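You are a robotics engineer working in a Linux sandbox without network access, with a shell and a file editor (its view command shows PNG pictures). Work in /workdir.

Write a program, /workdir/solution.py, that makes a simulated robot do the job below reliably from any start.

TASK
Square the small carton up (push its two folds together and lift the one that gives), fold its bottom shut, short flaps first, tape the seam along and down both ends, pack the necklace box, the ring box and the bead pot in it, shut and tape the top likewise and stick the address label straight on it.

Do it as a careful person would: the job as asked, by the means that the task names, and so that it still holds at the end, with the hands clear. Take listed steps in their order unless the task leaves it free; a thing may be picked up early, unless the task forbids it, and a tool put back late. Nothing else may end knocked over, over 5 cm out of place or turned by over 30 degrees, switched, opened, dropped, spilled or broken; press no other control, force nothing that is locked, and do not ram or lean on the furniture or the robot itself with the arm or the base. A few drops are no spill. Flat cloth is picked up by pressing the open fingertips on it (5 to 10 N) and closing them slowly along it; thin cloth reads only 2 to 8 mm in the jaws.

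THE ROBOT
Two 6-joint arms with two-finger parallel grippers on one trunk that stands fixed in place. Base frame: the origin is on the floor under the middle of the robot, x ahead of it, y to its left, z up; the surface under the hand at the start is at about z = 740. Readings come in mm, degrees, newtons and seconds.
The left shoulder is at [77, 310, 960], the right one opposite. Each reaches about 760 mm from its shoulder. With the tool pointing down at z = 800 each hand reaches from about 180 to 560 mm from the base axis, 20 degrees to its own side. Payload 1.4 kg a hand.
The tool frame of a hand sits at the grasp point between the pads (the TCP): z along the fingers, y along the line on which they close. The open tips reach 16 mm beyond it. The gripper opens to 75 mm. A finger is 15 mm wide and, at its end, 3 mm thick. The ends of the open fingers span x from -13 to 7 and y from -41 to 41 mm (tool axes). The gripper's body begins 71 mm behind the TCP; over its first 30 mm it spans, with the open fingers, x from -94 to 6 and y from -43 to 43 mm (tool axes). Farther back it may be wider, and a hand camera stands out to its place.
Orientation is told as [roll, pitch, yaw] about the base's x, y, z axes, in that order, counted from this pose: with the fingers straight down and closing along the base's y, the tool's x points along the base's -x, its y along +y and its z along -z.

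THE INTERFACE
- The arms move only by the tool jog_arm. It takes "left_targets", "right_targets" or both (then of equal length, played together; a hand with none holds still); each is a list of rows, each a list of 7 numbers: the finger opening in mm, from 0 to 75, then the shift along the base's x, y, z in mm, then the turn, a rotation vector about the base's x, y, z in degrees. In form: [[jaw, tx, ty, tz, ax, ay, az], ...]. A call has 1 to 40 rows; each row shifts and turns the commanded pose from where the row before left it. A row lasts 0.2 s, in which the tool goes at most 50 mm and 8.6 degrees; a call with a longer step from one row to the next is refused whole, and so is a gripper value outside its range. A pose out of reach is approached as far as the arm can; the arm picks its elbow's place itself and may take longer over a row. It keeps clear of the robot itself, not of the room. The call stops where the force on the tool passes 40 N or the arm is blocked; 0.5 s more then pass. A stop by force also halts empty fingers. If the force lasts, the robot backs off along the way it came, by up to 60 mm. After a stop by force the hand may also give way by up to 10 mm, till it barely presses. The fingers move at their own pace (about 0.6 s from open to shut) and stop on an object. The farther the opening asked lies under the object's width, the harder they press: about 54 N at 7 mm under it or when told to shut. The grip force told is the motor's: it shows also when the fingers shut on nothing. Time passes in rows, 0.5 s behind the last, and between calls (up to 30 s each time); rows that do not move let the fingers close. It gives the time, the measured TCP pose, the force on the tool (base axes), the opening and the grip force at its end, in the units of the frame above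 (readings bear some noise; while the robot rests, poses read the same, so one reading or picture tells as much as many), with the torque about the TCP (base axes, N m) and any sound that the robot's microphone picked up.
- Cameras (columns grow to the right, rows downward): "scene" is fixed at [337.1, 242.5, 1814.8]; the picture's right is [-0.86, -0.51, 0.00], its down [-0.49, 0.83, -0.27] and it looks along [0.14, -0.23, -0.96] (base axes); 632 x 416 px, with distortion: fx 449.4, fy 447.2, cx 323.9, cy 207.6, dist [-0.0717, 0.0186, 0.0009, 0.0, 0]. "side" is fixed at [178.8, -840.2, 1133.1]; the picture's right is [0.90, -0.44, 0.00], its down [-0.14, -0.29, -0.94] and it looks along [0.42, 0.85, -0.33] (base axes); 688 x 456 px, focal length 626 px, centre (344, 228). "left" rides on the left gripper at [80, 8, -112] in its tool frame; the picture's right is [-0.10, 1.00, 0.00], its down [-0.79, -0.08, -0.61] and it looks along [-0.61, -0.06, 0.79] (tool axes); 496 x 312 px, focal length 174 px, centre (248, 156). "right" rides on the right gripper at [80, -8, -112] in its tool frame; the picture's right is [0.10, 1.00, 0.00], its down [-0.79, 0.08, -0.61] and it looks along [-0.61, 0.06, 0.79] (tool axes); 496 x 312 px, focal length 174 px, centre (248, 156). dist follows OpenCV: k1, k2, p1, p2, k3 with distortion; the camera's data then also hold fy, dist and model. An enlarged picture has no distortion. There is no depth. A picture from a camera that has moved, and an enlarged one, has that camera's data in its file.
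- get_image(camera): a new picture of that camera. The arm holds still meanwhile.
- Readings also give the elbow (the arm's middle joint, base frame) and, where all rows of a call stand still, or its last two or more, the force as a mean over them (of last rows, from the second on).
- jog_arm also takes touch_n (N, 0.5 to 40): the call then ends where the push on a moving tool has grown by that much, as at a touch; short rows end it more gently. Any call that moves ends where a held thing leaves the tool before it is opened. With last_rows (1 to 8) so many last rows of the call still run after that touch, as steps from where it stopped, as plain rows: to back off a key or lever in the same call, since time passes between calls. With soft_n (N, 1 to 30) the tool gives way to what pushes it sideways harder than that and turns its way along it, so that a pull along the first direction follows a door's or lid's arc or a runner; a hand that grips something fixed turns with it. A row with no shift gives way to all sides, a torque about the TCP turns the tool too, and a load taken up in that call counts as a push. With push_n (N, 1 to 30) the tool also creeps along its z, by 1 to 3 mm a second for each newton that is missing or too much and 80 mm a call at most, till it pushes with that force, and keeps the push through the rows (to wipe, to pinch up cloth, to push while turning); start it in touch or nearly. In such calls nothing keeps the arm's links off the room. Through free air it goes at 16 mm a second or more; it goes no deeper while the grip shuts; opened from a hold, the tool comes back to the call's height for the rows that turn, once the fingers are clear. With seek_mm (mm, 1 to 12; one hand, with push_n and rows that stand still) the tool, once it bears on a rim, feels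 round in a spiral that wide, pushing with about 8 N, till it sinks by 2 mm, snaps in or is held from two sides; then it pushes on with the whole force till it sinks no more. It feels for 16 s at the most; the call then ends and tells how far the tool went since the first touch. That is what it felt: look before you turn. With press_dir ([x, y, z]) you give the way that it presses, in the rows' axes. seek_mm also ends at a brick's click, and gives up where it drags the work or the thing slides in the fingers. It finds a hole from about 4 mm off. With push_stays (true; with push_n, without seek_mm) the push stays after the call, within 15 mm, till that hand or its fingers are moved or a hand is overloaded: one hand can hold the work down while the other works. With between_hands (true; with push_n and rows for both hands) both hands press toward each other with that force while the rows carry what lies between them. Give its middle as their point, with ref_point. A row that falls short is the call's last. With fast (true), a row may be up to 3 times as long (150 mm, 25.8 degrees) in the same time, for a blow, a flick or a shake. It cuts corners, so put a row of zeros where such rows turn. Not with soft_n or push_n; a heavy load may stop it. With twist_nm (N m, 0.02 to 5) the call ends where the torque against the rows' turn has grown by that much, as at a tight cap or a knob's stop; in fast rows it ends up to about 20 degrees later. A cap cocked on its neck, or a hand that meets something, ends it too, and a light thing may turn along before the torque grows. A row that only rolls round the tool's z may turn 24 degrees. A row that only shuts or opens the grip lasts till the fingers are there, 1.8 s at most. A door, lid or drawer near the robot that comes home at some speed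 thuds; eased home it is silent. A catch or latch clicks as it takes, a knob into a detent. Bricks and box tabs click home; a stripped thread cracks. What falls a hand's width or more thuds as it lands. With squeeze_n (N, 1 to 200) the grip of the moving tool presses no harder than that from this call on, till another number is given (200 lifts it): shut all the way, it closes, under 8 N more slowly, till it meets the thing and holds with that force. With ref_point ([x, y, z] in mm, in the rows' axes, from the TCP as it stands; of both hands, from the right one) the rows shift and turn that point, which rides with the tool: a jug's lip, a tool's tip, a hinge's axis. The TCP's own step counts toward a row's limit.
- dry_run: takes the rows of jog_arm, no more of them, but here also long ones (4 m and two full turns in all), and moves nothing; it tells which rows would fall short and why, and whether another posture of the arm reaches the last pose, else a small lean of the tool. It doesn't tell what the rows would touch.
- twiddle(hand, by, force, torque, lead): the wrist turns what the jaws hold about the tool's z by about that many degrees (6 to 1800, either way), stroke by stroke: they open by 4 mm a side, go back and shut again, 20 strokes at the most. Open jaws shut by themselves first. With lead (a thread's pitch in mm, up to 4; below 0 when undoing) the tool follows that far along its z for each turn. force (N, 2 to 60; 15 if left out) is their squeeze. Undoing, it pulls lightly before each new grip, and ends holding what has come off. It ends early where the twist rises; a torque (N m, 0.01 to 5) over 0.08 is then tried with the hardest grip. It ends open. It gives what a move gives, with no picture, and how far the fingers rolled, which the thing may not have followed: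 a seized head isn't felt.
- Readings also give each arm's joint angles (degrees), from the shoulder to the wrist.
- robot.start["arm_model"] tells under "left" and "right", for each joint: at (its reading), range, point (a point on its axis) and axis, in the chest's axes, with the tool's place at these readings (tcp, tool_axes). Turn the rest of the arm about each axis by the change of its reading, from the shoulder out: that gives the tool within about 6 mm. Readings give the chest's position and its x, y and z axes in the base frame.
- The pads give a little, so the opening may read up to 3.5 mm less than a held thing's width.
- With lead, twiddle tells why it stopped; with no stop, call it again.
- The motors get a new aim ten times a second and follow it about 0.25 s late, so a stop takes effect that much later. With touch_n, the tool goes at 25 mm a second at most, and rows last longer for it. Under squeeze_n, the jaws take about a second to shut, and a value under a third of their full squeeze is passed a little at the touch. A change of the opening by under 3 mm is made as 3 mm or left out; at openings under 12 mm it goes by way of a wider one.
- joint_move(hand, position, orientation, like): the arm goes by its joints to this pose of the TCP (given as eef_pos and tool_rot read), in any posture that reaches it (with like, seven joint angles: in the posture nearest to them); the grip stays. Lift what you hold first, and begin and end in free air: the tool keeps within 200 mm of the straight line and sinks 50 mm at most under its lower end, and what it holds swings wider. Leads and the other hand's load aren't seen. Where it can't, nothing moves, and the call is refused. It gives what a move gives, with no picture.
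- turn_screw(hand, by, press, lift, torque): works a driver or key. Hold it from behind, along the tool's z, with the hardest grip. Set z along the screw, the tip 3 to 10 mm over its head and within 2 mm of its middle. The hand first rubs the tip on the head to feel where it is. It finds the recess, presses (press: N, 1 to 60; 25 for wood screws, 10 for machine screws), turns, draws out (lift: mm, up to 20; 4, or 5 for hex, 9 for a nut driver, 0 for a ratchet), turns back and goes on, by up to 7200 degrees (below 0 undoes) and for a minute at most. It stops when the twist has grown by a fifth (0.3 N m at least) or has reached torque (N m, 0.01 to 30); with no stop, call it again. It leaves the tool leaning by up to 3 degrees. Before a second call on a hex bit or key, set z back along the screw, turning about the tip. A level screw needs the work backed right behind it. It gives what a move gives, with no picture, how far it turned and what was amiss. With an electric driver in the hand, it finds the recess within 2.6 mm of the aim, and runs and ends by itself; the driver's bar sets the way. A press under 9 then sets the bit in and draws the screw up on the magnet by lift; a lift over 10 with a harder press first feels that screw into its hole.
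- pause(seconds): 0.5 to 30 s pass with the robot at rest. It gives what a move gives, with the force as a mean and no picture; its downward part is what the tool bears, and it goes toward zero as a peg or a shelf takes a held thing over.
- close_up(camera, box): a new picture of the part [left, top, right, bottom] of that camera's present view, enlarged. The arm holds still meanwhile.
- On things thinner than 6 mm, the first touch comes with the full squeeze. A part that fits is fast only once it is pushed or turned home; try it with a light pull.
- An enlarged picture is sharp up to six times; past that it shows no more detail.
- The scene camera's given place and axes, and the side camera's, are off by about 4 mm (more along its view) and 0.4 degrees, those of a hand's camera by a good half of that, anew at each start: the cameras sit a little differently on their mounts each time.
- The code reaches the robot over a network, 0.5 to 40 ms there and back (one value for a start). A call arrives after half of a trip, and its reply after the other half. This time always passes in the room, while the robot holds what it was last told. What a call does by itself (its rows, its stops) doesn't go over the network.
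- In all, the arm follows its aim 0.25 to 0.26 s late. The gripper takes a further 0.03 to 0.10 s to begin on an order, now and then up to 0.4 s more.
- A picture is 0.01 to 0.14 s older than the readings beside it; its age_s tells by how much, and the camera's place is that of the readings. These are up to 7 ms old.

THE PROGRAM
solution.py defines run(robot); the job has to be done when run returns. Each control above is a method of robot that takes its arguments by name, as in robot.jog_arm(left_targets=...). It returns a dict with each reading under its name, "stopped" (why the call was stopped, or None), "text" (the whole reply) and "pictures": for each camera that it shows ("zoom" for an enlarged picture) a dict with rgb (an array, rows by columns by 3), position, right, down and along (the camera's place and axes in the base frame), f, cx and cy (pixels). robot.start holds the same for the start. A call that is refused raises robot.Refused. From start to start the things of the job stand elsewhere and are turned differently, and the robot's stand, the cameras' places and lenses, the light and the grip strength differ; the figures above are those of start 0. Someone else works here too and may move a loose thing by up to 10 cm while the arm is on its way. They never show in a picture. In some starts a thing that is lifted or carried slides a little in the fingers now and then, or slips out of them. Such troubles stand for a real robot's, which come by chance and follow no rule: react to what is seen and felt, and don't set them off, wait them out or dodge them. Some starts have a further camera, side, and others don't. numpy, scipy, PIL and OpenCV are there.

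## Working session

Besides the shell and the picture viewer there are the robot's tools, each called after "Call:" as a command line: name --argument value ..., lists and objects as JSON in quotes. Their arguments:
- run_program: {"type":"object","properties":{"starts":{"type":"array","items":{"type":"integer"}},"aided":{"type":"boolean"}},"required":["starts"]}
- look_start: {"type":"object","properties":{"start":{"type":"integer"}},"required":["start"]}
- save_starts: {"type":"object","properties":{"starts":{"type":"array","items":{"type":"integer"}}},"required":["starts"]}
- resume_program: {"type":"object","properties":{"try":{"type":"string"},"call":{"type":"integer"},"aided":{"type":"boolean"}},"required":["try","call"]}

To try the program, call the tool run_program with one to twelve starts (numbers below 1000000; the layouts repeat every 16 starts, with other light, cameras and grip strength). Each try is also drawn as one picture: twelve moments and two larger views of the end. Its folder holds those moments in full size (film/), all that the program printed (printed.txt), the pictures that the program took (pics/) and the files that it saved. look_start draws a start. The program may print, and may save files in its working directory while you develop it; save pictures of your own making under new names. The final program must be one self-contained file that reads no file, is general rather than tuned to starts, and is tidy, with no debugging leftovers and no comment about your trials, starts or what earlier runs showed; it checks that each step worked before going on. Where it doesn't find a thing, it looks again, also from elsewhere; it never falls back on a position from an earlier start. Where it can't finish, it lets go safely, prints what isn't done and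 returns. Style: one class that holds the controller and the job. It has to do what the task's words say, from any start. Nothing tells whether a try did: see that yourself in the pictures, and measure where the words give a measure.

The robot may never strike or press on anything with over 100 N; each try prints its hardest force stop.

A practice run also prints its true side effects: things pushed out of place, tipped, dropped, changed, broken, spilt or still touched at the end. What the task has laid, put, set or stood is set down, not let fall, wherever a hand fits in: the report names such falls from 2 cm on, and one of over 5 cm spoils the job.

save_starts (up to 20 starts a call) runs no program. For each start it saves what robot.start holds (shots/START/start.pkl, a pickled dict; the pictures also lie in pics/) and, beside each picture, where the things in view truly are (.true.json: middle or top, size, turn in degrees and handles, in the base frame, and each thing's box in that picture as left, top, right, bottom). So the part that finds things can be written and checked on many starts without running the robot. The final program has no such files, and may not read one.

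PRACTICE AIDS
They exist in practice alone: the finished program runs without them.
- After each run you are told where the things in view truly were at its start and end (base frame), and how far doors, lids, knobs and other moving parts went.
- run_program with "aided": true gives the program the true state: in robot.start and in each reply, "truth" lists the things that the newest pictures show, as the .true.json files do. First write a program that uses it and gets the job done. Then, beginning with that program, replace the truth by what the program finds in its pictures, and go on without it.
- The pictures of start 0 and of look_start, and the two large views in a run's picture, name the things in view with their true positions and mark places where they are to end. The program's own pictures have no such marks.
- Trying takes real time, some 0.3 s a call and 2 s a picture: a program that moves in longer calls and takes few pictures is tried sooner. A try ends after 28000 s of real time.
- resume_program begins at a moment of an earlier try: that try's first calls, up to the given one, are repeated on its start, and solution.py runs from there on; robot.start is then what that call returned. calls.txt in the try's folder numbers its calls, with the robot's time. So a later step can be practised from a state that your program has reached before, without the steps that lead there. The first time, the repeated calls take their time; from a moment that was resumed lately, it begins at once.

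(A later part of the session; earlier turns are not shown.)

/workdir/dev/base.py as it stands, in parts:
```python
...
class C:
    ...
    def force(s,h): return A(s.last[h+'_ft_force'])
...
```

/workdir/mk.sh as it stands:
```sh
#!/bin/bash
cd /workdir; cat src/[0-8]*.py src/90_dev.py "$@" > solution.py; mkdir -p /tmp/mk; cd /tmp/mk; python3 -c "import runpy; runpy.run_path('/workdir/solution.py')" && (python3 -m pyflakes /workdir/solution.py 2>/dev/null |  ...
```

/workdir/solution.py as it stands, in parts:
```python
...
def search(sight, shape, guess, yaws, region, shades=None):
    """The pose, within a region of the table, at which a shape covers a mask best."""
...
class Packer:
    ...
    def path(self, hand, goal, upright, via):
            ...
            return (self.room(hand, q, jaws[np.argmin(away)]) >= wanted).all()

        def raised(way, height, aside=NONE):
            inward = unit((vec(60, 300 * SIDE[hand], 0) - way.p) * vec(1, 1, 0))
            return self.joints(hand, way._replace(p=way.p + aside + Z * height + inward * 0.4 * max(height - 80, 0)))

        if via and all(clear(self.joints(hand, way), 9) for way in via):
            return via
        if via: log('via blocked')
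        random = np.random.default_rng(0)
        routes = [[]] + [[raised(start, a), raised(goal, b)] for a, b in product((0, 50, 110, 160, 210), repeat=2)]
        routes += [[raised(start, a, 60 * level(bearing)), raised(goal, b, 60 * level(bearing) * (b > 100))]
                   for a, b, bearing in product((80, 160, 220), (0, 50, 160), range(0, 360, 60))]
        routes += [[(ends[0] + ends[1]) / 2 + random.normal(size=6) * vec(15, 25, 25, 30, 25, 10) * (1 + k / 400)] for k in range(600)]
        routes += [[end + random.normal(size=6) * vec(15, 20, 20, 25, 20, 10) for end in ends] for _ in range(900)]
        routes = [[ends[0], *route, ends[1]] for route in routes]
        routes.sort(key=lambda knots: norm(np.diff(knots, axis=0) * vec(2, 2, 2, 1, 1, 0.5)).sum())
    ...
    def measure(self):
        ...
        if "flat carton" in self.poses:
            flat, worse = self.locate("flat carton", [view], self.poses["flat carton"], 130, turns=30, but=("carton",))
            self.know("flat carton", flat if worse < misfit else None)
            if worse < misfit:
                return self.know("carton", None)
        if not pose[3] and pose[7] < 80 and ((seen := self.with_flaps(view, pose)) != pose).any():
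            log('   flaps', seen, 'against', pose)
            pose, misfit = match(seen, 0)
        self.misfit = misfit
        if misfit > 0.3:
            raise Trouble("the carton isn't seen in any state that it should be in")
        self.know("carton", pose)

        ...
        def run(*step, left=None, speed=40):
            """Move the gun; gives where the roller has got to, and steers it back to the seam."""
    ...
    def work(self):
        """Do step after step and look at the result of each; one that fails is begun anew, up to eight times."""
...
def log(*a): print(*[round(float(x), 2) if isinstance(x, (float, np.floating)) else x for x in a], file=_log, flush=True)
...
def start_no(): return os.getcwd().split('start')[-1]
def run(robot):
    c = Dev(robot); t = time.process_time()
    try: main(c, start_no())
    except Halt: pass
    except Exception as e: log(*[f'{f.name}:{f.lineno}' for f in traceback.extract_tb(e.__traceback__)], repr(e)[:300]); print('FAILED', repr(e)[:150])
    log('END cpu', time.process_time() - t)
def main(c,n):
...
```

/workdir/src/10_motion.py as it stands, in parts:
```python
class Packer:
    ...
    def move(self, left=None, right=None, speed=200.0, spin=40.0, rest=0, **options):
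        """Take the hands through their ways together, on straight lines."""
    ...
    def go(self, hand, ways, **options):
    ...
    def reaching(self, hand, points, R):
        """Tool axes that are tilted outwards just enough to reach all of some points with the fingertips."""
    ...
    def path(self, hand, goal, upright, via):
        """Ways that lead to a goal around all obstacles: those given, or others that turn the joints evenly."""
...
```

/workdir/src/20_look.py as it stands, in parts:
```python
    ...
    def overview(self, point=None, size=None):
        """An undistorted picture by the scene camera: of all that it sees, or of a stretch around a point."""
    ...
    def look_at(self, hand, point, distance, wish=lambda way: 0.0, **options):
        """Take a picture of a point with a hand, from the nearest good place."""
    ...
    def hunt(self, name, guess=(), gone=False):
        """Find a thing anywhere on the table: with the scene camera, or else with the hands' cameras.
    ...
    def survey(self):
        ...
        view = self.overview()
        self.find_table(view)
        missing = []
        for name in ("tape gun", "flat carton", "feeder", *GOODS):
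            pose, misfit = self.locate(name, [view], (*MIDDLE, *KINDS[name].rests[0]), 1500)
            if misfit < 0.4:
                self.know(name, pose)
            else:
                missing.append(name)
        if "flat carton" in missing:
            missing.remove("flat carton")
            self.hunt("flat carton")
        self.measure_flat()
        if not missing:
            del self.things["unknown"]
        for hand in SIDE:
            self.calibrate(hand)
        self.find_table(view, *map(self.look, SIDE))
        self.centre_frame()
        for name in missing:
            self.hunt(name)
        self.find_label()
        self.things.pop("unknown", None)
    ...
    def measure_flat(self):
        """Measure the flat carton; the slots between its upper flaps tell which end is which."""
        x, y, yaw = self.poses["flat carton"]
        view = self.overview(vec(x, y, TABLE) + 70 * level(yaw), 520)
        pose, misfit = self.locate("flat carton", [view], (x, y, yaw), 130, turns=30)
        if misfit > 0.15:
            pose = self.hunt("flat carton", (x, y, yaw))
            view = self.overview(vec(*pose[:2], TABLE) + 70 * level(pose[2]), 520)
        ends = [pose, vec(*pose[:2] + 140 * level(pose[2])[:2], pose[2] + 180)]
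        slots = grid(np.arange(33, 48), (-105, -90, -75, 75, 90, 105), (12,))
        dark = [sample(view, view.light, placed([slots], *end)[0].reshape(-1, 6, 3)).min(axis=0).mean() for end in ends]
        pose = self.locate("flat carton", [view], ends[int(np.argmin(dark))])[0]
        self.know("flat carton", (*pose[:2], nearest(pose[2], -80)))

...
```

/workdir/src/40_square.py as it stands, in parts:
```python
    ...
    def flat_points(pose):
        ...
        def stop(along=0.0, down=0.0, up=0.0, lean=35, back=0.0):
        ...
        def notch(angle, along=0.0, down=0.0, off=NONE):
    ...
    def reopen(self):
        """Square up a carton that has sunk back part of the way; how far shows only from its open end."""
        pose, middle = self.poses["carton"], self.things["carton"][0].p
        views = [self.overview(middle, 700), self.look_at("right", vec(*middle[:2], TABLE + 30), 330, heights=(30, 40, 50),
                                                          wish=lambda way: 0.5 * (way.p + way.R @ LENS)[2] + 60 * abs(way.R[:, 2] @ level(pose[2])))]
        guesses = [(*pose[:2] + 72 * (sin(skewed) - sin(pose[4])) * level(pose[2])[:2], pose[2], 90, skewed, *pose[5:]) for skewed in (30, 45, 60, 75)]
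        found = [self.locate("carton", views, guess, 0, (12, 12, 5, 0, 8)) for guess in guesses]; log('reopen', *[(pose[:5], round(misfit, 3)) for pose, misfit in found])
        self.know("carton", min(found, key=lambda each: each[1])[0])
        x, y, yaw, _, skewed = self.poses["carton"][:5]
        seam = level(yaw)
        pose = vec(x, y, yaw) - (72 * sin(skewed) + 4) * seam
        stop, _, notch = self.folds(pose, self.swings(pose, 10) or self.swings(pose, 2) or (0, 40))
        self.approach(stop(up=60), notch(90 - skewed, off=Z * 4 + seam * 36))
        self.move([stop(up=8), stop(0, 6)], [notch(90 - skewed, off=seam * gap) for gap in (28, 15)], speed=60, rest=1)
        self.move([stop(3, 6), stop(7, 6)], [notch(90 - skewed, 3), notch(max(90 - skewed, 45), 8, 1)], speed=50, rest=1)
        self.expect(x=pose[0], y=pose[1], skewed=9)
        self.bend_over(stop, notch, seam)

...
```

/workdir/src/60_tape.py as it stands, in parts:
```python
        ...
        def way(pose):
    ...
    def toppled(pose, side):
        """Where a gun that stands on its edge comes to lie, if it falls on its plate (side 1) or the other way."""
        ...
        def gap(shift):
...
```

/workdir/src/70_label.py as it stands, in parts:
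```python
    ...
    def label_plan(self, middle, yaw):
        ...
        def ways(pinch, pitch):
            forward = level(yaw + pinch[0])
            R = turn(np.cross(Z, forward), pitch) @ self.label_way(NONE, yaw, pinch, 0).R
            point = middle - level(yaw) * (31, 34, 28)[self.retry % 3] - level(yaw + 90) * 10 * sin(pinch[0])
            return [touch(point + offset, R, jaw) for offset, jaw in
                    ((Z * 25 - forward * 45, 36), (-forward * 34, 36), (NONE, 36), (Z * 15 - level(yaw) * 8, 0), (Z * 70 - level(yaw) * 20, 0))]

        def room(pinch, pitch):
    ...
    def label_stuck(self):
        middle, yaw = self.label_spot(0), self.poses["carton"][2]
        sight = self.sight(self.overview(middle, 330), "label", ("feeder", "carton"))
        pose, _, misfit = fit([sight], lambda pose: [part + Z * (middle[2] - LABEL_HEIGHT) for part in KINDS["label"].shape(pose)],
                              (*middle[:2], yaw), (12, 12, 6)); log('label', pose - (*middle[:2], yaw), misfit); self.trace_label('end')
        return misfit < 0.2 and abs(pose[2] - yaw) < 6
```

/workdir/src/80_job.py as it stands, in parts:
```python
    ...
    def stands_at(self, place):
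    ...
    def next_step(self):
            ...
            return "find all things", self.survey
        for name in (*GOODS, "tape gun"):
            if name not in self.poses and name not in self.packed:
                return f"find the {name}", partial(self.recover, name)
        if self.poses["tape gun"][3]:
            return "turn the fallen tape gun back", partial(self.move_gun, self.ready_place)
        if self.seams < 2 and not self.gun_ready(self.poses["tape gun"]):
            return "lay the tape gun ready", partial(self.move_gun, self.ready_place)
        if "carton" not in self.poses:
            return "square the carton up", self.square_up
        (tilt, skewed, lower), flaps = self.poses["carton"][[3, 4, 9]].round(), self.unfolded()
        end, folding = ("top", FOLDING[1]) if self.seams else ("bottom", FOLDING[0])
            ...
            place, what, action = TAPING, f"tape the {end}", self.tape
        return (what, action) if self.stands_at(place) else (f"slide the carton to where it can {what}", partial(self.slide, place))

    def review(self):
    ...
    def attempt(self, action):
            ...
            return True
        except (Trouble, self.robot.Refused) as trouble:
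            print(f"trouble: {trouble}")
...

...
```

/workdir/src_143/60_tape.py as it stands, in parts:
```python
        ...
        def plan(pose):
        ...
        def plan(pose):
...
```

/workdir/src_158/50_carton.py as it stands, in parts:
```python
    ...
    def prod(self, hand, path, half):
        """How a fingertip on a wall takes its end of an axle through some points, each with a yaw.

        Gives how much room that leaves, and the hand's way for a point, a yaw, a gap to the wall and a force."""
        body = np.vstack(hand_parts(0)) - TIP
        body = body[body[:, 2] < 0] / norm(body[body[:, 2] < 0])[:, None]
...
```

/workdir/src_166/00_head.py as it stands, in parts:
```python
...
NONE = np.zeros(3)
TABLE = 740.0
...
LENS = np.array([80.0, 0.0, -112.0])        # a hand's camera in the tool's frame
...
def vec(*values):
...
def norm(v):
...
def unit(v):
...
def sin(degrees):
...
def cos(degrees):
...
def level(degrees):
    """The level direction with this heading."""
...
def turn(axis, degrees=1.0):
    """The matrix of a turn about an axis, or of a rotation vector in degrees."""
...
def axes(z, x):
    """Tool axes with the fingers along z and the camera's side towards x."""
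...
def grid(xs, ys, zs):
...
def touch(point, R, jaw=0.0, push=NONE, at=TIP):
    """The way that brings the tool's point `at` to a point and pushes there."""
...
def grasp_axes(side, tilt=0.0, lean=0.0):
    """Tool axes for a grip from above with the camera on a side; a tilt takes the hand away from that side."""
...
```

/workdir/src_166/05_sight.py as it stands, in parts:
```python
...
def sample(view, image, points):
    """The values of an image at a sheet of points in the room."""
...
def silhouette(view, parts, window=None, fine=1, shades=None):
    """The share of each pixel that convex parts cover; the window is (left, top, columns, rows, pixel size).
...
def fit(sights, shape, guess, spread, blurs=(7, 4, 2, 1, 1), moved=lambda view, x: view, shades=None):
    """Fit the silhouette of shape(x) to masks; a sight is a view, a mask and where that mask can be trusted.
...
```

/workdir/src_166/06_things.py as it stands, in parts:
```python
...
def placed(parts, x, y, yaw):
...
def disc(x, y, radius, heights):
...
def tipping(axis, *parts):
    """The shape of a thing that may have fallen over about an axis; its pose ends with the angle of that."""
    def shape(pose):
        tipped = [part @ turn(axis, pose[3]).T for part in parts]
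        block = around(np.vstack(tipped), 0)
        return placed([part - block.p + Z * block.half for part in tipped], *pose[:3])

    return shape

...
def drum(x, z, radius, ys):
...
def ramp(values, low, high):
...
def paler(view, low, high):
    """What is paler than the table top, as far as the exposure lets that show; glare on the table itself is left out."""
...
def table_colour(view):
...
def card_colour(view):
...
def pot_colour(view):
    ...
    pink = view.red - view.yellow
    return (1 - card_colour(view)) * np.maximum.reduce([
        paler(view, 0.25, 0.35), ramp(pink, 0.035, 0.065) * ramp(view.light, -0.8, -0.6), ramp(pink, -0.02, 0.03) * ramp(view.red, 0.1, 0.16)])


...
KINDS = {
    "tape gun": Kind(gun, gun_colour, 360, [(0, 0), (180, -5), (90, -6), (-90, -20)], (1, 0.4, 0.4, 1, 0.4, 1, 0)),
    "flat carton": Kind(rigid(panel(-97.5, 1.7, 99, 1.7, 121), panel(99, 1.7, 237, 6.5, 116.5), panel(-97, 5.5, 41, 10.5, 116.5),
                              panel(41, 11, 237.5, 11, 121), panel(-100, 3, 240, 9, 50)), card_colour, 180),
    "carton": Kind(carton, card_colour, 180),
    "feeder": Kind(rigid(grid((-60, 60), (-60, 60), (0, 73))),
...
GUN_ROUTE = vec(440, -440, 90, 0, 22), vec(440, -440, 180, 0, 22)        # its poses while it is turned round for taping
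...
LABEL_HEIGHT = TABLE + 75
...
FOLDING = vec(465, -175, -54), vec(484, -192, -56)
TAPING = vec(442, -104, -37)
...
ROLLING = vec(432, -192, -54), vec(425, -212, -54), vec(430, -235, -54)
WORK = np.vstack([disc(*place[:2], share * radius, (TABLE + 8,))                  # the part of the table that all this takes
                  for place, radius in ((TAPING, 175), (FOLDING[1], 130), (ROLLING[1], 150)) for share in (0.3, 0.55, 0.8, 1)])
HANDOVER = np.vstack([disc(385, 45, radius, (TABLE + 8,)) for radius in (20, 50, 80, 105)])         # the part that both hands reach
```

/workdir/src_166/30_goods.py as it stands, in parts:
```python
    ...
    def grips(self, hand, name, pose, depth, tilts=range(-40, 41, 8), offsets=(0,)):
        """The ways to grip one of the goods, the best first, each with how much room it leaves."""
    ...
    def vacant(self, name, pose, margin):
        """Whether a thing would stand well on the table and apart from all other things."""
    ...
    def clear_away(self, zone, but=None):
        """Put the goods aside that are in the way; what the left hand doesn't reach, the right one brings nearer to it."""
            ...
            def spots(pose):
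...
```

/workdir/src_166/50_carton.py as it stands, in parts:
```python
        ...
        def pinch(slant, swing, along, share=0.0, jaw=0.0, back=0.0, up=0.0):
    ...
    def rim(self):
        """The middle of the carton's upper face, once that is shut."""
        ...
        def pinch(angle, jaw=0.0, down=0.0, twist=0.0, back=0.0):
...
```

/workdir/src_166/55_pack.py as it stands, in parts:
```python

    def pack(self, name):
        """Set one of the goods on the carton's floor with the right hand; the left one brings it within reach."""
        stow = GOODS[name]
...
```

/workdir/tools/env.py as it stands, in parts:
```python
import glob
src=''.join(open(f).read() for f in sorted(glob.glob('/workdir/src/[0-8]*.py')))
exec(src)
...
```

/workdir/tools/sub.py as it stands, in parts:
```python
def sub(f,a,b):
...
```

```bash
cd /workdir && cat > tools/mkfinal.py <<'EOF'
"""Builds the clean solution.py from src/: strips the logging and adds run()."""
import glob, re, sys
text = ''.join(open(f).read() for f in sorted(glob.glob('/workdir/src/[0-8]*.py')))
out = []
for line in text.split('\n'):
    s = line.strip()
    if s.startswith(('log(', 'if via: log(', 'self.misfit = misfit')):
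        continue
    out.append(re.sub(r'; (log|self\.trace_label|self\.note_tape)\(.*$', '', line))
text = '\n'.join(out).rstrip('\n') + '\n\n\ndef run(robot):\n    Packer(robot).work()\n'
assert not re.search(r'(?<![.\w])log\(|trace_label|note_tape|self\.misfit', text)
open(sys.argv[1] if len(sys.argv) > 1 else '/workdir/solution.py', 'w').write(text)
compile(text, 'solution.py', 'exec')
print('final built', text.count('\n'), 'lines')
EOF
python3 tools/mkfinal.py /tmp/final.py; awk '{l=length($0); if (l>120) a++; if (l>130) b++; if (l>140) c++} END {print a,b,c}' /tmp/final.py; awk 'length($0)>130 {print NR": "length($0)": "$0}' /tmp/final.py; python3 -m pyflakes /tmp/final.py; python3 -m pycodestyle --version
```

```text
final built 2162 lines
117 38 8
270: 131:         score = cv2.filter2D(evidence, -1, cover / (cover.sum() + 1) - 0.5 * rim / (rim.sum() + 1), borderType=cv2.BORDER_CONSTANT)
280: 131:     Those numbers of x that have no spread are kept. Gives x, its information matrix, and the share of the silhouette that is wrong
394: 133: # Its parts from one side to the other: the hub, the loose tape, the roller, the handle, the roll, the hub again and the steel plate.
396: 146:        drum(0, 0, 13, (-25, 25)), grid((-293, -164), (-15, 15), (19, 41)), drum(-103.5, 57.3, 54.5, (-27, 24)), drum(-103.5, 57.3, 37.7, (24.5,)),
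401: 133:     """The frame of the gun that is up above the table; its pose ends with its roll and its pitch, both 0 if it lies on its plate."""
444: 142:     return np.maximum(ramp(view.red - np.maximum(view.yellow, 0), 0.2, 0.3), 0.4 * ramp(np.minimum(view.red, view.yellow + 0.05), 0.17, 0.27))
451: 143:         paler(view, 0.25, 0.35), ramp(pink, 0.035, 0.065) * ramp(view.light, -0.8, -0.6), ramp(pink, -0.02, 0.03) * ramp(view.red, 0.1, 0.16)])
467: 131:                          lambda view: ramp(view.yellow - view.red, 0.1, 0.18) * ramp(view.yellow, 0.14, 0.22), 180, [(0,), (90,)]),
489: 131: # The upper flaps in the order of folding: where the carton's pose holds their angle, and from which angle on they count as folded.
498: 132: HANDOVER = np.vstack([disc(385, 45, radius, (TABLE + 8,)) for radius in (20, 50, 80, 105)])         # the part that both hands reach
717: 135:         routes += [[(ends[0] + ends[1]) / 2 + random.normal(size=6) * vec(15, 25, 25, 30, 25, 10) * (1 + k / 400)] for k in range(600)]
774: 131:         top = silhouette(view, [grid((x, x + 50), (y, y + 50), (TABLE,)) for x in range(350, 700, 50) for y in range(-650, 400, 50)
797: 139:             local = np.array([self.scene[key] for key in ("right", "down", "along")]) @ (point - self.scene["position"] - self.scene_error)
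862: 134:         plain = np.any([(sample(view, table_colour(view) & view.free, sheet) > 0.5) & (norm(sheet - view.p) < 2 * (view.p[2] - TABLE))
1119: 131:             grips, goals = self.grips(hand, name, pose, 22, offsets=(0, 30, -30)[:3 if name == "necklace box" else 1]), spots(pose)
1174: 131:                 goals = [vec(*goal, pose[3]) for goal in grid(range(300, 560, 20), range(100, 460, 20), pose[2] + vec(0, -45, 45))]
1232: 140:         for need, goal in [(3.5, start)] * bool((np.abs(start - (460, -140, -81)) <= (35, 70, 13)).all()) + list(product((8, 6, 4), goals)):
1250: 136:             tools[hand] = self.reaching(hand, [*lines[hand], lines[hand][0] + Z * 60, lines[hand][-1] + Z * 60], grasp_axes(facing, -8))
1253: 134:             return [touch(line[k] + Z * up, tools[hand], 0, unit(line[max(k, 1)] - line[max(k, 1) - 1] + Z * 1e-3) * pull - Z * press)
1268: 135:             zone = [self.flat_points(pose) for pose in path[::2]] + placed([grid((-190, -150, -110), range(-80, 81, 20), (8,))], *goal)
1312: 149:                                                           wish=lambda way: 0.5 * (way.p + way.R @ LENS)[2] + 60 * abs(way.R[:, 2] @ level(pose[2])))]
1313: 151:         guesses = [(*pose[:2] + 72 * (sin(skewed) - sin(pose[4])) * level(pose[2])[:2], pose[2], 90, skewed, *pose[5:]) for skewed in (30, 45, 60, 75)]
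1328: 145:         self.move([stop(4, 6, lean=lean) for lean in (38, 44, 48)], [notch(*step) for step in ((65, 5, 3), (88, 3.5, 5), (105, 2, 7))], speed=45)
1331: 140:         self.go("right", [notch(120, 0, 2), notch(105, 0, 1), notch(90), notch(78, off=Z * 4), notch(78, off=Z * 60 + seam * 25)], speed=70)
1422: 132:         self.go("left", [pinch(share, up=np.interp(share, (0, 0.2, 1), (10, 25, 20))) for share in np.linspace(0, 1, 7)], speed=120)
1465: 133:             return touch(middle + seam * along - across * aside + Z * up, R, 75, -Z * down, vec(0, 39 * np.sign(R[:, 1] @ seam), 16))
1501: 137:         """How a fingertip on a wall takes its end of an axle through some points, each with a yaw; a pivot touches with one corner only.
1673: 133:         return vec(along - 22, 0, 30) if roll else vec(along, 9, 30), turn(X, -roll) @ axes(vec(sin(slant), cos(slant), 0), side * X)
1743: 133:         line = [pose for a, b in zip(poses, poses[1:]) for pose in np.linspace(a, b, int(norm((b - a) / (40, 40, 8, 8, 8))) + 2)[1:]]
1764: 142:             places = sorted(grid((430, 490, 550), (-480, -540, -600), pose[2] + np.arange(-160, 181, 20)), key=lambda at: norm(at - pose[:3]))
1766: 136:             goals = [goal for goal in goals if self.vacant("tape gun", goal, 50) and self.vacant("tape gun", self.toppled(goal, 1), 40)]
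1779: 134:         R = self.reaching("right", [*points, points[0] + Z * 60], grasp_axes(unit((vec(60, -300, 0) - points[0]) * vec(1, 1, 0)), -8))
1807: 133:         places = sorted(grid(range(350, 591, 40), range(-630, -269, 40), (0,)), key=lambda place: norm(place[:2] - GUN_ROUTE[0][:2]))
1810: 133:             if self.vacant("tape gun", goal, 40) and min(map(gap, np.linspace(NONE, shift))) > min(gap(NONE) - 1, 20) and plan(goal):
1921: 137:             view = self.look_at(hand, edge - Z * 30, 200, lambda way: 3 * side * (way.p + way.R @ LENS) @ seam, heights=(15, 25, 35, 45))
1955: 144:                     ((Z * 25 - forward * 45, 36), (-forward * 34, 36), (NONE, 36), (Z * 15 - level(yaw) * 8, 0), (Z * 70 - level(yaw) * 20, 0))]
2038: 131:         pose, _, misfit = fit([sight], lambda pose: [part + Z * (middle[2] - LABEL_HEIGHT) for part in KINDS["label"].shape(pose)],
2087: 132:         return (what, action) if self.stands_at(place) else (f"slide the carton to where it can {what}", partial(self.slide, place))
python3.13: No module named pyflakes
python3.13: No module named pycodestyle
```

```bash
cd /workdir && cp -r src src_170 && cat tools/sub.py && cat > /tmp/tidy.py <<'EOF'
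exec(open('/workdir/tools/sub.py').read())
sub('05_sight.py', '''        score = cv2.filter2D(evidence, -1, cover / (cover.sum() + 1) - 0.5 * rim / (rim.sum() + 1), borderType=cv2.BORDER_CONSTANT)
''', '''        kernel = cover / (cover.sum() + 1) - 0.5 * rim / (rim.sum() + 1)
        score = cv2.filter2D(evidence, -1, kernel, borderType=cv2.BORDER_CONSTANT)
''')
sub('05_sight.py', '''    Those numbers of x that have no spread are kept. Gives x, its information matrix, and the share of the silhouette that is wrong
    or could not be seen."""''', '''    Those numbers of x that have no spread are kept. Gives x, its information matrix, and the share of the silhouette
    that is wrong or could not be seen."""''')
sub('06_things.py', '''# Its parts from one side to the other: the hub, the loose tape, the roller, the handle, the roll, the hub again and the steel plate.
GUN = (drum(-103.5, 57.3, 37.7, (-27.5,)), np.vstack([grid((x,), (-24, 24), (z,)) for x, z in ((-55, 81), (-12, -6))]),
       drum(0, 0, 13, (-25, 25)), grid((-293, -164), (-15, 15), (19, 41)), drum(-103.5, 57.3, 54.5, (-27, 24)), drum(-103.5, 57.3, 37.7, (24.5,)),
       np.vstack([grid((x,), (26, 29), zs) for x, zs in ((-183, (20, 70)), (-90, (14, 70)), (8, (-10, 5)))]))
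''', '''# Its parts are listed from one side to the other.
GUN = (drum(-103.5, 57.3, 37.7, (-27.5,)),                                                                  # the hub
       np.vstack([grid((x,), (-24, 24), (z,)) for x, z in ((-55, 81), (-12, -6))]),                         # the loose tape
       drum(0, 0, 13, (-25, 25)),                                                                           # the roller
       grid((-293, -164), (-15, 15), (19, 41)),                                                             # the handle
       drum(-103.5, 57.3, 54.5, (-27, 24)),                                                                 # the roll
       drum(-103.5, 57.3, 37.7, (24.5,)),                                                                   # the hub again
       np.vstack([grid((x,), (26, 29), zs) for x, zs in ((-183, (20, 70)), (-90, (14, 70)), (8, (-10, 5)))]))     # the plate
''')
sub('06_things.py', '''"""The frame of the gun that is up above the table; its pose ends with its roll and its pitch, both 0 if it lies on its plate."""''',
    '''"""The gun's frame, lifted by up; its pose ends with its roll and its pitch, both 0 if it lies on its plate."""''')
sub('06_things.py', '''    return np.maximum(ramp(view.red - np.maximum(view.yellow, 0), 0.2, 0.3), 0.4 * ramp(np.minimum(view.red, view.yellow + 0.05), 0.17, 0.27))
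''', '''    return np.maximum(ramp(view.red - np.maximum(view.yellow, 0), 0.2, 0.3),
                      0.4 * ramp(np.minimum(view.red, view.yellow + 0.05), 0.17, 0.27))
''')
sub('06_things.py', '''    return (1 - card_colour(view)) * np.maximum.reduce([
        paler(view, 0.25, 0.35), ramp(pink, 0.035, 0.065) * ramp(view.light, -0.8, -0.6), ramp(pink, -0.02, 0.03) * ramp(view.red, 0.1, 0.16)])
''', '''    beads = np.maximum(ramp(pink, 0.035, 0.065) * ramp(view.light, -0.8, -0.6),
                       ramp(pink, -0.02, 0.03) * ramp(view.red, 0.1, 0.16))
    return (1 - card_colour(view)) * np.maximum(paler(view, 0.25, 0.35), beads)
''')
sub('06_things.py', '''                         lambda view: ramp(view.yellow - view.red, 0.1, 0.18) * ramp(view.yellow, 0.14, 0.22), 180, [(0,), (90,)]),
''', '''                         lambda view: ramp(view.yellow - view.red, 0.1, 0.18) * ramp(view.yellow, 0.14, 0.22),
                         180, [(0,), (90,)]),
''')
sub('06_things.py', '''# The upper flaps in the order of folding: where the carton's pose holds their angle, and from which angle on they count as folded.''',
    '''# The upper flaps in the order of folding: where the carton's pose holds their angle, and the angle that counts as folded.''')
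sub('06_things.py', '''WORK = np.vstack([disc(*place[:2], share * radius, (TABLE + 8,))                  # the part of the table that all this takes
                  for place, radius in ((TAPING, 175), (FOLDING[1], 130), (ROLLING[1], 150)) for share in (0.3, 0.55, 0.8, 1)])
HANDOVER = np.vstack([disc(385, 45, radius, (TABLE + 8,)) for radius in (20, 50, 80, 105)])         # the part that both hands reach
''', '''# The part of the table that all this takes, and the part that both hands reach.
WORK = np.vstack([disc(*place[:2], share * radius, (TABLE + 8,))
                  for place, radius in ((TAPING, 175), (FOLDING[1], 130), (ROLLING[1], 150)) for share in (0.3, 0.55, 0.8, 1)])
HANDOVER = np.vstack([disc(385, 45, radius, (TABLE + 8,)) for radius in (20, 50, 80, 105)])
''')
sub('10_motion.py', '''        routes += [[(ends[0] + ends[1]) / 2 + random.normal(size=6) * vec(15, 25, 25, 30, 25, 10) * (1 + k / 400)] for k in range(600)]
''', '''        halfway = (ends[0] + ends[1]) / 2
        routes += [[halfway + random.normal(size=6) * vec(15, 25, 25, 30, 25, 10) * (1 + k / 400)] for k in range(600)]
''')
sub('20_look.py', '''        top = silhouette(view, [grid((x, x + 50), (y, y + 50), (TABLE,)) for x in range(350, 700, 50) for y in range(-650, 400, 50)
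                                if (vec(x, y, TABLE) - view.p) @ view.R[:, 2] > 80]) > 0
''', '''        top = silhouette(view, [grid((x, x + 50), (y, y + 50), (TABLE,))
                                for x, y in product(range(350, 700, 50), range(-650, 400, 50))
                                if (vec(x, y, TABLE) - view.p) @ view.R[:, 2] > 80]) > 0
''')
sub('20_look.py', '''            local = np.array([self.scene[key] for key in ("right", "down", "along")]) @ (point - self.scene["position"] - self.scene_error)
''', '''            ray = point - self.scene["position"] - self.scene_error
            local = np.array([self.scene[key] for key in ("right", "down", "along")]) @ ray
''')
sub('20_look.py', '''        plain = np.any([(sample(view, table_colour(view) & view.free, sheet) > 0.5) & (norm(sheet - view.p) < 2 * (view.p[2] - TABLE))
                        for view in views], axis=0)
''', '''        plain = np.any([(sample(view, table_colour(view) & view.free, sheet) > 0.5)
                        & (norm(sheet - view.p) < 2 * (view.p[2] - TABLE)) for view in views], axis=0)
''')
sub('30_goods.py', '''            grips, goals = self.grips(hand, name, pose, 22, offsets=(0, 30, -30)[:3 if name == "necklace box" else 1]), spots(pose)
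''', '''            grips = self.grips(hand, name, pose, 22, offsets=(0, 30, -30) if name == "necklace box" else (0,))
            goals = spots(pose)
''')
sub('30_goods.py', '''                goals = [vec(*goal, pose[3]) for goal in grid(range(300, 560, 20), range(100, 460, 20), pose[2] + vec(0, -45, 45))]
''', '''                goals = list(grid(range(300, 560, 20), range(100, 460, 20), pose[2] + vec(0, -45, 45)))
                goals = [vec(*goal, pose[3]) for goal in goals]
''')
sub('30_goods.py', '''                goals = list(grid(range(300, 560, 20), range(100, 460, 20), pose[2] + vec(0, -45, 45)))
                goals = [vec(*goal, pose[3]) for goal in goals]
''', '''                places = grid(range(300, 560, 20), range(100, 460, 20), pose[2] + vec(0, -45, 45))
                goals = [vec(*place, pose[3]) for place in places]
''')
sub('40_square.py', '''        for need, goal in [(3.5, start)] * bool((np.abs(start - (460, -140, -81)) <= (35, 70, 13)).all()) + list(product((8, 6, 4), goals)):
''', '''        stay = [(3.5, start)] if (np.abs(start - (460, -140, -81)) <= (35, 70, 13)).all() else []
        for need, goal in stay + list(product((8, 6, 4), goals)):
''')
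sub('40_square.py', '''            tools[hand] = self.reaching(hand, [*lines[hand], lines[hand][0] + Z * 60, lines[hand][-1] + Z * 60], grasp_axes(facing, -8))
''', '''            points = [*lines[hand], lines[hand][0] + Z * 60, lines[hand][-1] + Z * 60]
            tools[hand] = self.reaching(hand, points, grasp_axes(facing, -8))
''')
sub('40_square.py', '''            return [touch(line[k] + Z * up, tools[hand], 0, unit(line[max(k, 1)] - line[max(k, 1) - 1] + Z * 1e-3) * pull - Z * press)
''', '''            ahead = max(k, 1)
            return [touch(line[k] + Z * up, tools[hand], 0, unit(line[ahead] - line[ahead - 1] + Z * 1e-3) * pull - Z * press)
''')
sub('40_square.py', '''            zone = [self.flat_points(pose) for pose in path[::2]] + placed([grid((-190, -150, -110), range(-80, 81, 20), (8,))], *goal)
            self.clear_away(np.vstack([*zone, WORK]))
''', '''            behind = placed([grid((-190, -150, -110), range(-80, 81, 20), (8,))], *goal)
            self.clear_away(np.vstack([*map(self.flat_points, path[::2]), *behind, WORK]))
''')
sub('40_square.py', '''        views = [self.overview(middle, 700), self.look_at("right", vec(*middle[:2], TABLE + 30), 330, heights=(30, 40, 50),
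                                                          wish=lambda way: 0.5 * (way.p + way.R @ LENS)[2] + 60 * abs(way.R[:, 2] @ level(pose[2])))]
        guesses = [(*pose[:2] + 72 * (sin(skewed) - sin(pose[4])) * level(pose[2])[:2], pose[2], 90, skewed, *pose[5:]) for skewed in (30, 45, 60, 75)]
''', '''        along = level(pose[2])

        def wish(way):
            return 0.5 * (way.p + way.R @ LENS)[2] + 60 * abs(way.R[:, 2] @ along)

        views = [self.overview(middle, 700), self.look_at("right", vec(*middle[:2], TABLE + 30), 330, wish, heights=(30, 40, 50))]
        guesses = [(*pose[:2] + 72 * (sin(skewed) - sin(pose[4])) * along[:2], pose[2], 90, skewed, *pose[5:])
                   for skewed in (30, 45, 60, 75)]
''')
sub('40_square.py', '''        self.move([stop(4, 6, lean=lean) for lean in (38, 44, 48)], [notch(*step) for step in ((65, 5, 3), (88, 3.5, 5), (105, 2, 7))], speed=45)
''', '''        self.move([stop(4, 6, lean=lean) for lean in (38, 44, 48)],
                  [notch(65, 5, 3), notch(88, 3.5, 5), notch(105, 2, 7)], speed=45)
''')
sub('40_square.py', '''        self.go("right", [notch(120, 0, 2), notch(105, 0, 1), notch(90), notch(78, off=Z * 4), notch(78, off=Z * 60 + seam * 25)], speed=70)
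''', '''        self.go("right", [notch(120, 0, 2), notch(105, 0, 1), notch(90),
                          notch(78, off=Z * 4), notch(78, off=Z * 60 + seam * 25)], speed=70)
''')
sub('50_carton.py', '''        self.go("left", [pinch(share, up=np.interp(share, (0, 0.2, 1), (10, 25, 20))) for share in np.linspace(0, 1, 7)], speed=120)
''', '''        swing = [pinch(share, up=np.interp(share, (0, 0.2, 1), (10, 25, 20))) for share in np.linspace(0, 1, 7)]
        self.go("left", swing, speed=120)
''')
sub('50_carton.py', '''            return touch(middle + seam * along - across * aside + Z * up, R, 75, -Z * down, vec(0, 39 * np.sign(R[:, 1] @ seam), 16))
''', '''            finger = vec(0, 39 * np.sign(R[:, 1] @ seam), 16)
            return touch(middle + seam * along - across * aside + Z * up, R, 75, -Z * down, finger)
''')
sub('50_carton.py', '''        """How a fingertip on a wall takes its end of an axle through some points, each with a yaw; a pivot touches with one corner only.

        Gives how much room that leaves, and the hand's way for a point, a yaw, a gap to the wall and a force."""''',
 '''        """How a fingertip on a wall takes its end of an axle through some points, each with a yaw.

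        A pivot touches with one corner only. Gives how much room that leaves, and the hand's way for a point, a yaw,
        a gap to the wall and a force."""''')
sub('60_tape.py', '''        return vec(along - 22, 0, 30) if roll else vec(along, 9, 30), turn(X, -roll) @ axes(vec(sin(slant), cos(slant), 0), side * X)
''', '''        place = vec(along - 22, 0, 30) if roll else vec(along, 9, 30)
        return place, turn(X, -roll) @ axes(vec(sin(slant), cos(slant), 0), side * X)
''')
sub('60_tape.py', '''        line = [pose for a, b in zip(poses, poses[1:]) for pose in np.linspace(a, b, int(norm((b - a) / (40, 40, 8, 8, 8))) + 2)[1:]]
''', '''        line = [pose for a, b in zip(poses, poses[1:])
                for pose in np.linspace(a, b, int(norm((b - a) / (40, 40, 8, 8, 8))) + 2)[1:]]
''')
sub('60_tape.py', '''            places = sorted(grid((430, 490, 550), (-480, -540, -600), pose[2] + np.arange(-160, 181, 20)), key=lambda at: norm(at - pose[:3]))
            goals = [vec(*at, roll, -8) for roll in (270, 262) for at in places]
            goals = [goal for goal in goals if self.vacant("tape gun", goal, 50) and self.vacant("tape gun", self.toppled(goal, 1), 40)]
''', '''            places = grid((430, 490, 550), (-480, -540, -600), pose[2] + np.arange(-160, 181, 20))
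            goals = [vec(*at, roll, -8) for roll in (270, 262) for at in sorted(places, key=lambda at: norm(at - pose[:3]))]
            goals = [goal for goal in goals
                     if self.vacant("tape gun", goal, 50) and self.vacant("tape gun", self.toppled(goal, 1), 40)]
''')
sub('60_tape.py', '''        R = self.reaching("right", [*points, points[0] + Z * 60], grasp_axes(unit((vec(60, -300, 0) - points[0]) * vec(1, 1, 0)), -8))
''', '''        facing = unit((vec(60, -300, 0) - points[0]) * vec(1, 1, 0))
        R = self.reaching("right", [*points, points[0] + Z * 60], grasp_axes(facing, -8))
''')
sub('60_tape.py', '''        places = sorted(grid(range(350, 591, 40), range(-630, -269, 40), (0,)), key=lambda place: norm(place[:2] - GUN_ROUTE[0][:2]))
''', '''        places = sorted(grid(range(350, 591, 40), range(-630, -269, 40), (0,)), key=lambda at: norm(at[:2] - GUN_ROUTE[0][:2]))
''')
sub('60_tape.py', '''            if self.vacant("tape gun", goal, 40) and min(map(gap, np.linspace(NONE, shift))) > min(gap(NONE) - 1, 20) and plan(goal):
''', '''            if (self.vacant("tape gun", goal, 40) and min(map(gap, np.linspace(NONE, shift))) > min(gap(NONE) - 1, 20)
                    and plan(goal)):
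''')
sub('60_tape.py', '''            view = self.look_at(hand, edge - Z * 30, 200, lambda way: 3 * side * (way.p + way.R @ LENS) @ seam, heights=(15, 25, 35, 45))
''', '''            view = self.look_at(hand, edge - Z * 30, 200, lambda way: 3 * side * (way.p + way.R @ LENS) @ seam,
                                heights=(15, 25, 35, 45))
''')
sub('70_label.py', '''            return [touch(point + offset, R, jaw) for offset, jaw in
                    ((Z * 25 - forward * 45, 36), (-forward * 34, 36), (NONE, 36), (Z * 15 - level(yaw) * 8, 0), (Z * 70 - level(yaw) * 20, 0))]
''', '''            reach = [touch(point + offset, R, 36) for offset in (Z * 25 - forward * 45, -forward * 34, NONE)]
            return reach + [touch(point + Z * up - level(yaw) * back, R) for up, back in ((15, 8), (70, 20))]
''')
sub('70_label.py', '''        sight = self.sight(self.overview(middle, 330), "label", ("feeder", "carton"))
        pose, _, misfit = fit([sight], lambda pose: [part + Z * (middle[2] - LABEL_HEIGHT) for part in KINDS["label"].shape(pose)],
                              (*middle[:2], yaw), (12, 12, 6));''', '''
        def shape(pose):
            return [part + Z * (middle[2] - LABEL_HEIGHT) for part in KINDS["label"].shape(pose)]

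        sight = self.sight(self.overview(middle, 330), "label", ("feeder", "carton"))
        pose, _, misfit = fit([sight], shape, (*middle[:2], yaw), (12, 12, 6));''')
sub('80_job.py', '''        return (what, action) if self.stands_at(place) else (f"slide the carton to where it can {what}", partial(self.slide, place))
''', '''        if not self.stands_at(place):
            return f"slide the carton to where it can {what}", partial(self.slide, place)
        return what, action
''')
# a flat carton that has been lost sight of is looked for again
sub('80_job.py', '''        if "carton" not in self.poses:
            return "square the carton up", self.square_up
''', '''        if "carton" not in self.poses and "flat carton" not in self.poses:
            return "find the flat carton", self.measure_flat
        if "carton" not in self.poses:
            return "square the carton up", self.square_up
''')
sub('20_look.py', '''        x, y, yaw = self.poses["flat carton"]
        view = self.overview(vec(x, y, TABLE) + 70 * level(yaw), 520)''', '''        x, y, yaw = self.poses["flat carton"] if "flat carton" in self.poses else self.hunt("flat carton")
        view = self.overview(vec(x, y, TABLE) + 70 * level(yaw), 520)''')
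sub('20_look.py', '''            else:
                missing.append(name)
        if "flat carton" in missing:
            missing.remove("flat carton")
            self.hunt("flat carton")
        self.measure_flat()
''', '''            elif name != "flat carton":
                missing.append(name)
        self.measure_flat()
''')
EOF
python3 /tmp/tidy.py && python3 tools/mkfinal.py /tmp/final.py; awk 'length($0)>130 {print NR": "length($0)": "$0}' /tmp/final.py; cat dev/q8b.py
```

```text
def sub(f,a,b):
    f='/workdir/src/'+f; s=open(f).read(); assert s.count(a)==1,(f,s.count(a),a); open(f,'w').write(s.replace(a,b))
final built 2199 lines
exec(open('/workdir/tools/fake.py').read())
import sys
for n in map(int,sys.argv[1:]):
    t=time.time(); c=Fake(n); g=c.poses['tape gun']; 
    c.know('tape gun',{5:(444,-408,5,0,0),1:(548,-613,5,0,0),14:(449,-613,5,0,0)}.get(n,g)); c.gun_home=None
    print('== layout',n,c.poses['tape gun']); c.work(); print(c.steps[-3:],len(c.steps),c.robot.n,round(c.least,1),round(time.time()-t)); print({k:v for k,v in c.stat.items() if v[0]<6 or v[1]<15})
```

```bash
cd /workdir && python3 - <<'EOF'
exec(open('/workdir/tools/sub.py').read())
sub('50_carton.py','''        swing = [pinch(share, up=np.interp(share, (0, 0.2, 1), (10, 25, 20))) for share in np.linspace(0, 1, 7)]
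        self.go("left", swing, speed=120)''','''        arc = [pinch(share, up=np.interp(share, (0, 0.2, 1), (10, 25, 20))) for share in np.linspace(0, 1, 7)]
        self.go("left", arc, speed=120)''')
sub('80_job.py','''        except (Trouble, self.robot.Refused) as trouble:''','''        except (Trouble, ValueError, self.robot.Refused) as trouble:''')
EOF
python3 tools/mkfinal.py /tmp/final.py; python3 - <<'EOF'
import ast,re,builtins
src=open('/tmp/final.py').read(); t=ast.parse(src)
names=[]
for n in t.body:
    if isinstance(n,(ast.FunctionDef,ast.ClassDef)): names.append(n.name)
    if isinstance(n,ast.Assign): names+= [x.id for tg in n.targets for x in ast.walk(tg) if isinstance(x,ast.Name)]
    if isinstance(n,(ast.Import,ast.ImportFrom)): names+=[(a.asname or a.name) for a in n.names]
    if isinstance(n,ast.ClassDef): names+=[m.name for m in n.body if isinstance(m,ast.FunctionDef)]
print('used once:',[n for n in names if len(re.findall(r'\b'+n+r'\b',src))<2])
attrs={x.attr for x in ast.walk(t) if isinstance(x,ast.Attribute) and isinstance(x.value,ast.Name) and x.value.id=='self'}
loads={x.attr for x in ast.walk(t) if isinstance(x,ast.Attribute) and isinstance(x.ctx,ast.Load)}
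print('attr never read',attrs-loads)
for f in ast.walk(t):
    if isinstance(f,ast.FunctionDef):
        st={x.id for x in ast.walk(f) if isinstance(x,ast.Name) and isinstance(x.ctx,ast.Store)}|{a.arg for a in f.args.args}
        ld={x.id for x in ast.walk(f) if isinstance(x,ast.Name) and isinstance(x.ctx,ast.Load)}
        u=st-ld-{'_','self'}
        if u: print('unused in',f.name,u)
allst={x.id for x in ast.walk(t) if isinstance(x,ast.Name) and isinstance(x.ctx,ast.Store)}|{x.arg for x in ast.walk(t) if isinstance(x,ast.arg)}|set(names)|set(dir(builtins))|{x.name for x in ast.walk(t) if isinstance(x,(ast.FunctionDef,ast.ExceptHandler))}
print('undefined',{x.id for x in ast.walk(t) if isinstance(x,ast.Name)}-allst)
EOF
grep -n "^$" /tmp/final.py | awk -F: 'p==$1-1{c++} p!=$1-1{c=0} c>=2{print "3 blank at "$1} {p=$1}'; grep -n -B2 "# -------" /tmp/final.py | cut -c1-110; time python3 dev/q8b.py 1 14
```

```text
final built 2199 lines
used once: ['__init__']
attr never read set()
undefined set()
51-
52-
53:# -------------------------------------------------------------------- geometry
--
127-
128-
129:# -------------------------------------------------------------------- the arms
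--
216-
217-
218:# -------------------------------------------------------------------- pictures
--
321-
322-
323:# -------------------------------------------------------------------- the things
--
533-            self.take_over(hand, min(75.0, self.read[hand + "_width"]))
534-
535:    # ---------------------------------------------------------------- moving
--
656-        return aim.p - way.p
657-
658:    # ---------------------------------------------------------------- finding a path
--
761-                self.travel(hand, way)
762-
763:    # ---------------------------------------------------------------- looking
--
1071-        return skew, int((norm(misses(skew)[12:].reshape(-1, 6)) < 4).sum())
1072-
1073:    # ---------------------------------------------------------------- handling the goods
--
1192-        raise Trouble("the goods can't be put aside")
1193-
1194:    # ---------------------------------------------------------------- squaring the carton up
--
1352-                          notch(78, off=Z * 4), notch(78, off=Z * 60 + seam * 25)], speed=70)
1353-
1354:    # ---------------------------------------------------------------- handling the opened carton
--
1689-            self.hunt(name)
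1690-
1691:    # ---------------------------------------------------------------- the tape gun
--
1956-        self.seams += 1
1957-
1958:    # ---------------------------------------------------------------- the label
--
2073-        return misfit < 0.2 and abs(pose[2] - yaw) < 6
2074-
2075:    # ---------------------------------------------------------------- the job
== layout 1 [ 548. -613.    5.    0.    0.]
The carton is packed, taped and labelled.
['tape the top', 'stick the label on', 'put the tape gun back'] 24 437 4.5 54
{'pickr': [9, -11, 'tape gun', 0, 0, array([0., 0., 0., 0., 0., 0.])], 'pickTr': [9, -11, 'tape gun', 0, 0, array([0., 0., 0., 0., 0., 0.])]}
== layout 14 [ 449. -613.    5.    0.    0.]
The carton is packed, taped and labelled.
['slide the carton to where it can tape the top', 'tape the top', 'stick the label on'] 23 424 5.8 58
{'pickr': [13, -11, 'tape gun', 0, 0, array([0., 0., 0., 0., 0., 0.])], 'pickl': [21, 13, 'label', 0, 0, array([0., 0., 0., 0., 0., 0.])], 'square_upl': [41, 10, 'label', 83, 16, array([ 4.,  2.,  3., 12.,  6.,  3.])], 'bend_overl': [40, 11, 'label', 28, 5, array([1., 2., 0., 3., 1., 1.])], 'carryTl': [15, 6, 'label', 56, 11, array([0., 1., 2., 8., 2., 2.])], 'pickTr': [8, -11, 'tape gun', 0, 0, array([0., 0., 0., 0., 0., 0.])], 'bendTl': [7, 3, 'label', 79, 14, array([0., 3., 2., 9., 1., 1.])]}
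real	1m52.189s
user	1m52.221s
sys	0m0.048s
```

```bash
cd /workdir && python3 - <<'EOF'
exec(open('/workdir/tools/sub.py').read())
sub('55_pack.py','''
    def pack(self, name):''','''
    # ---------------------------------------------------------------- packing

    def pack(self, name):''')
EOF
python3 tools/mkfinal.py && cp -r src src_171 && cp solution.py final_171.py && grep -n -B3 -A3 "\-- packing" solution.py && tail -12 solution.py
```

```text
final built 2201 lines
1611-            raise Trouble("there is no room to roll the carton over")
1612-        self.know("carton", (*(middle + across * 70)[:2], yaw, 90, 0, 90, 90, 90, 90, 0))
1613-
1614:    # ---------------------------------------------------------------- packing
1615-
1616-    def pack(self, name):
1617-        """Set one of the goods on the carton's floor with the right hand; the left one brings it within reach."""
                self.insist(self.back_off)
            if self.surveyed and not self.insist(self.review, self.back_off):
                break
        for hand in SIDE:
            if len(self.held[hand]) and hand not in self.taken:
                self.attempt(partial(self.let_go, hand, 75))
        self.attempt(partial(self.park, *SIDE))
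        print(f"Not done: {what}, and all that follows it." if step else "The carton is packed, taped and labelled.")


def run(robot):
    Packer(robot).work()
```

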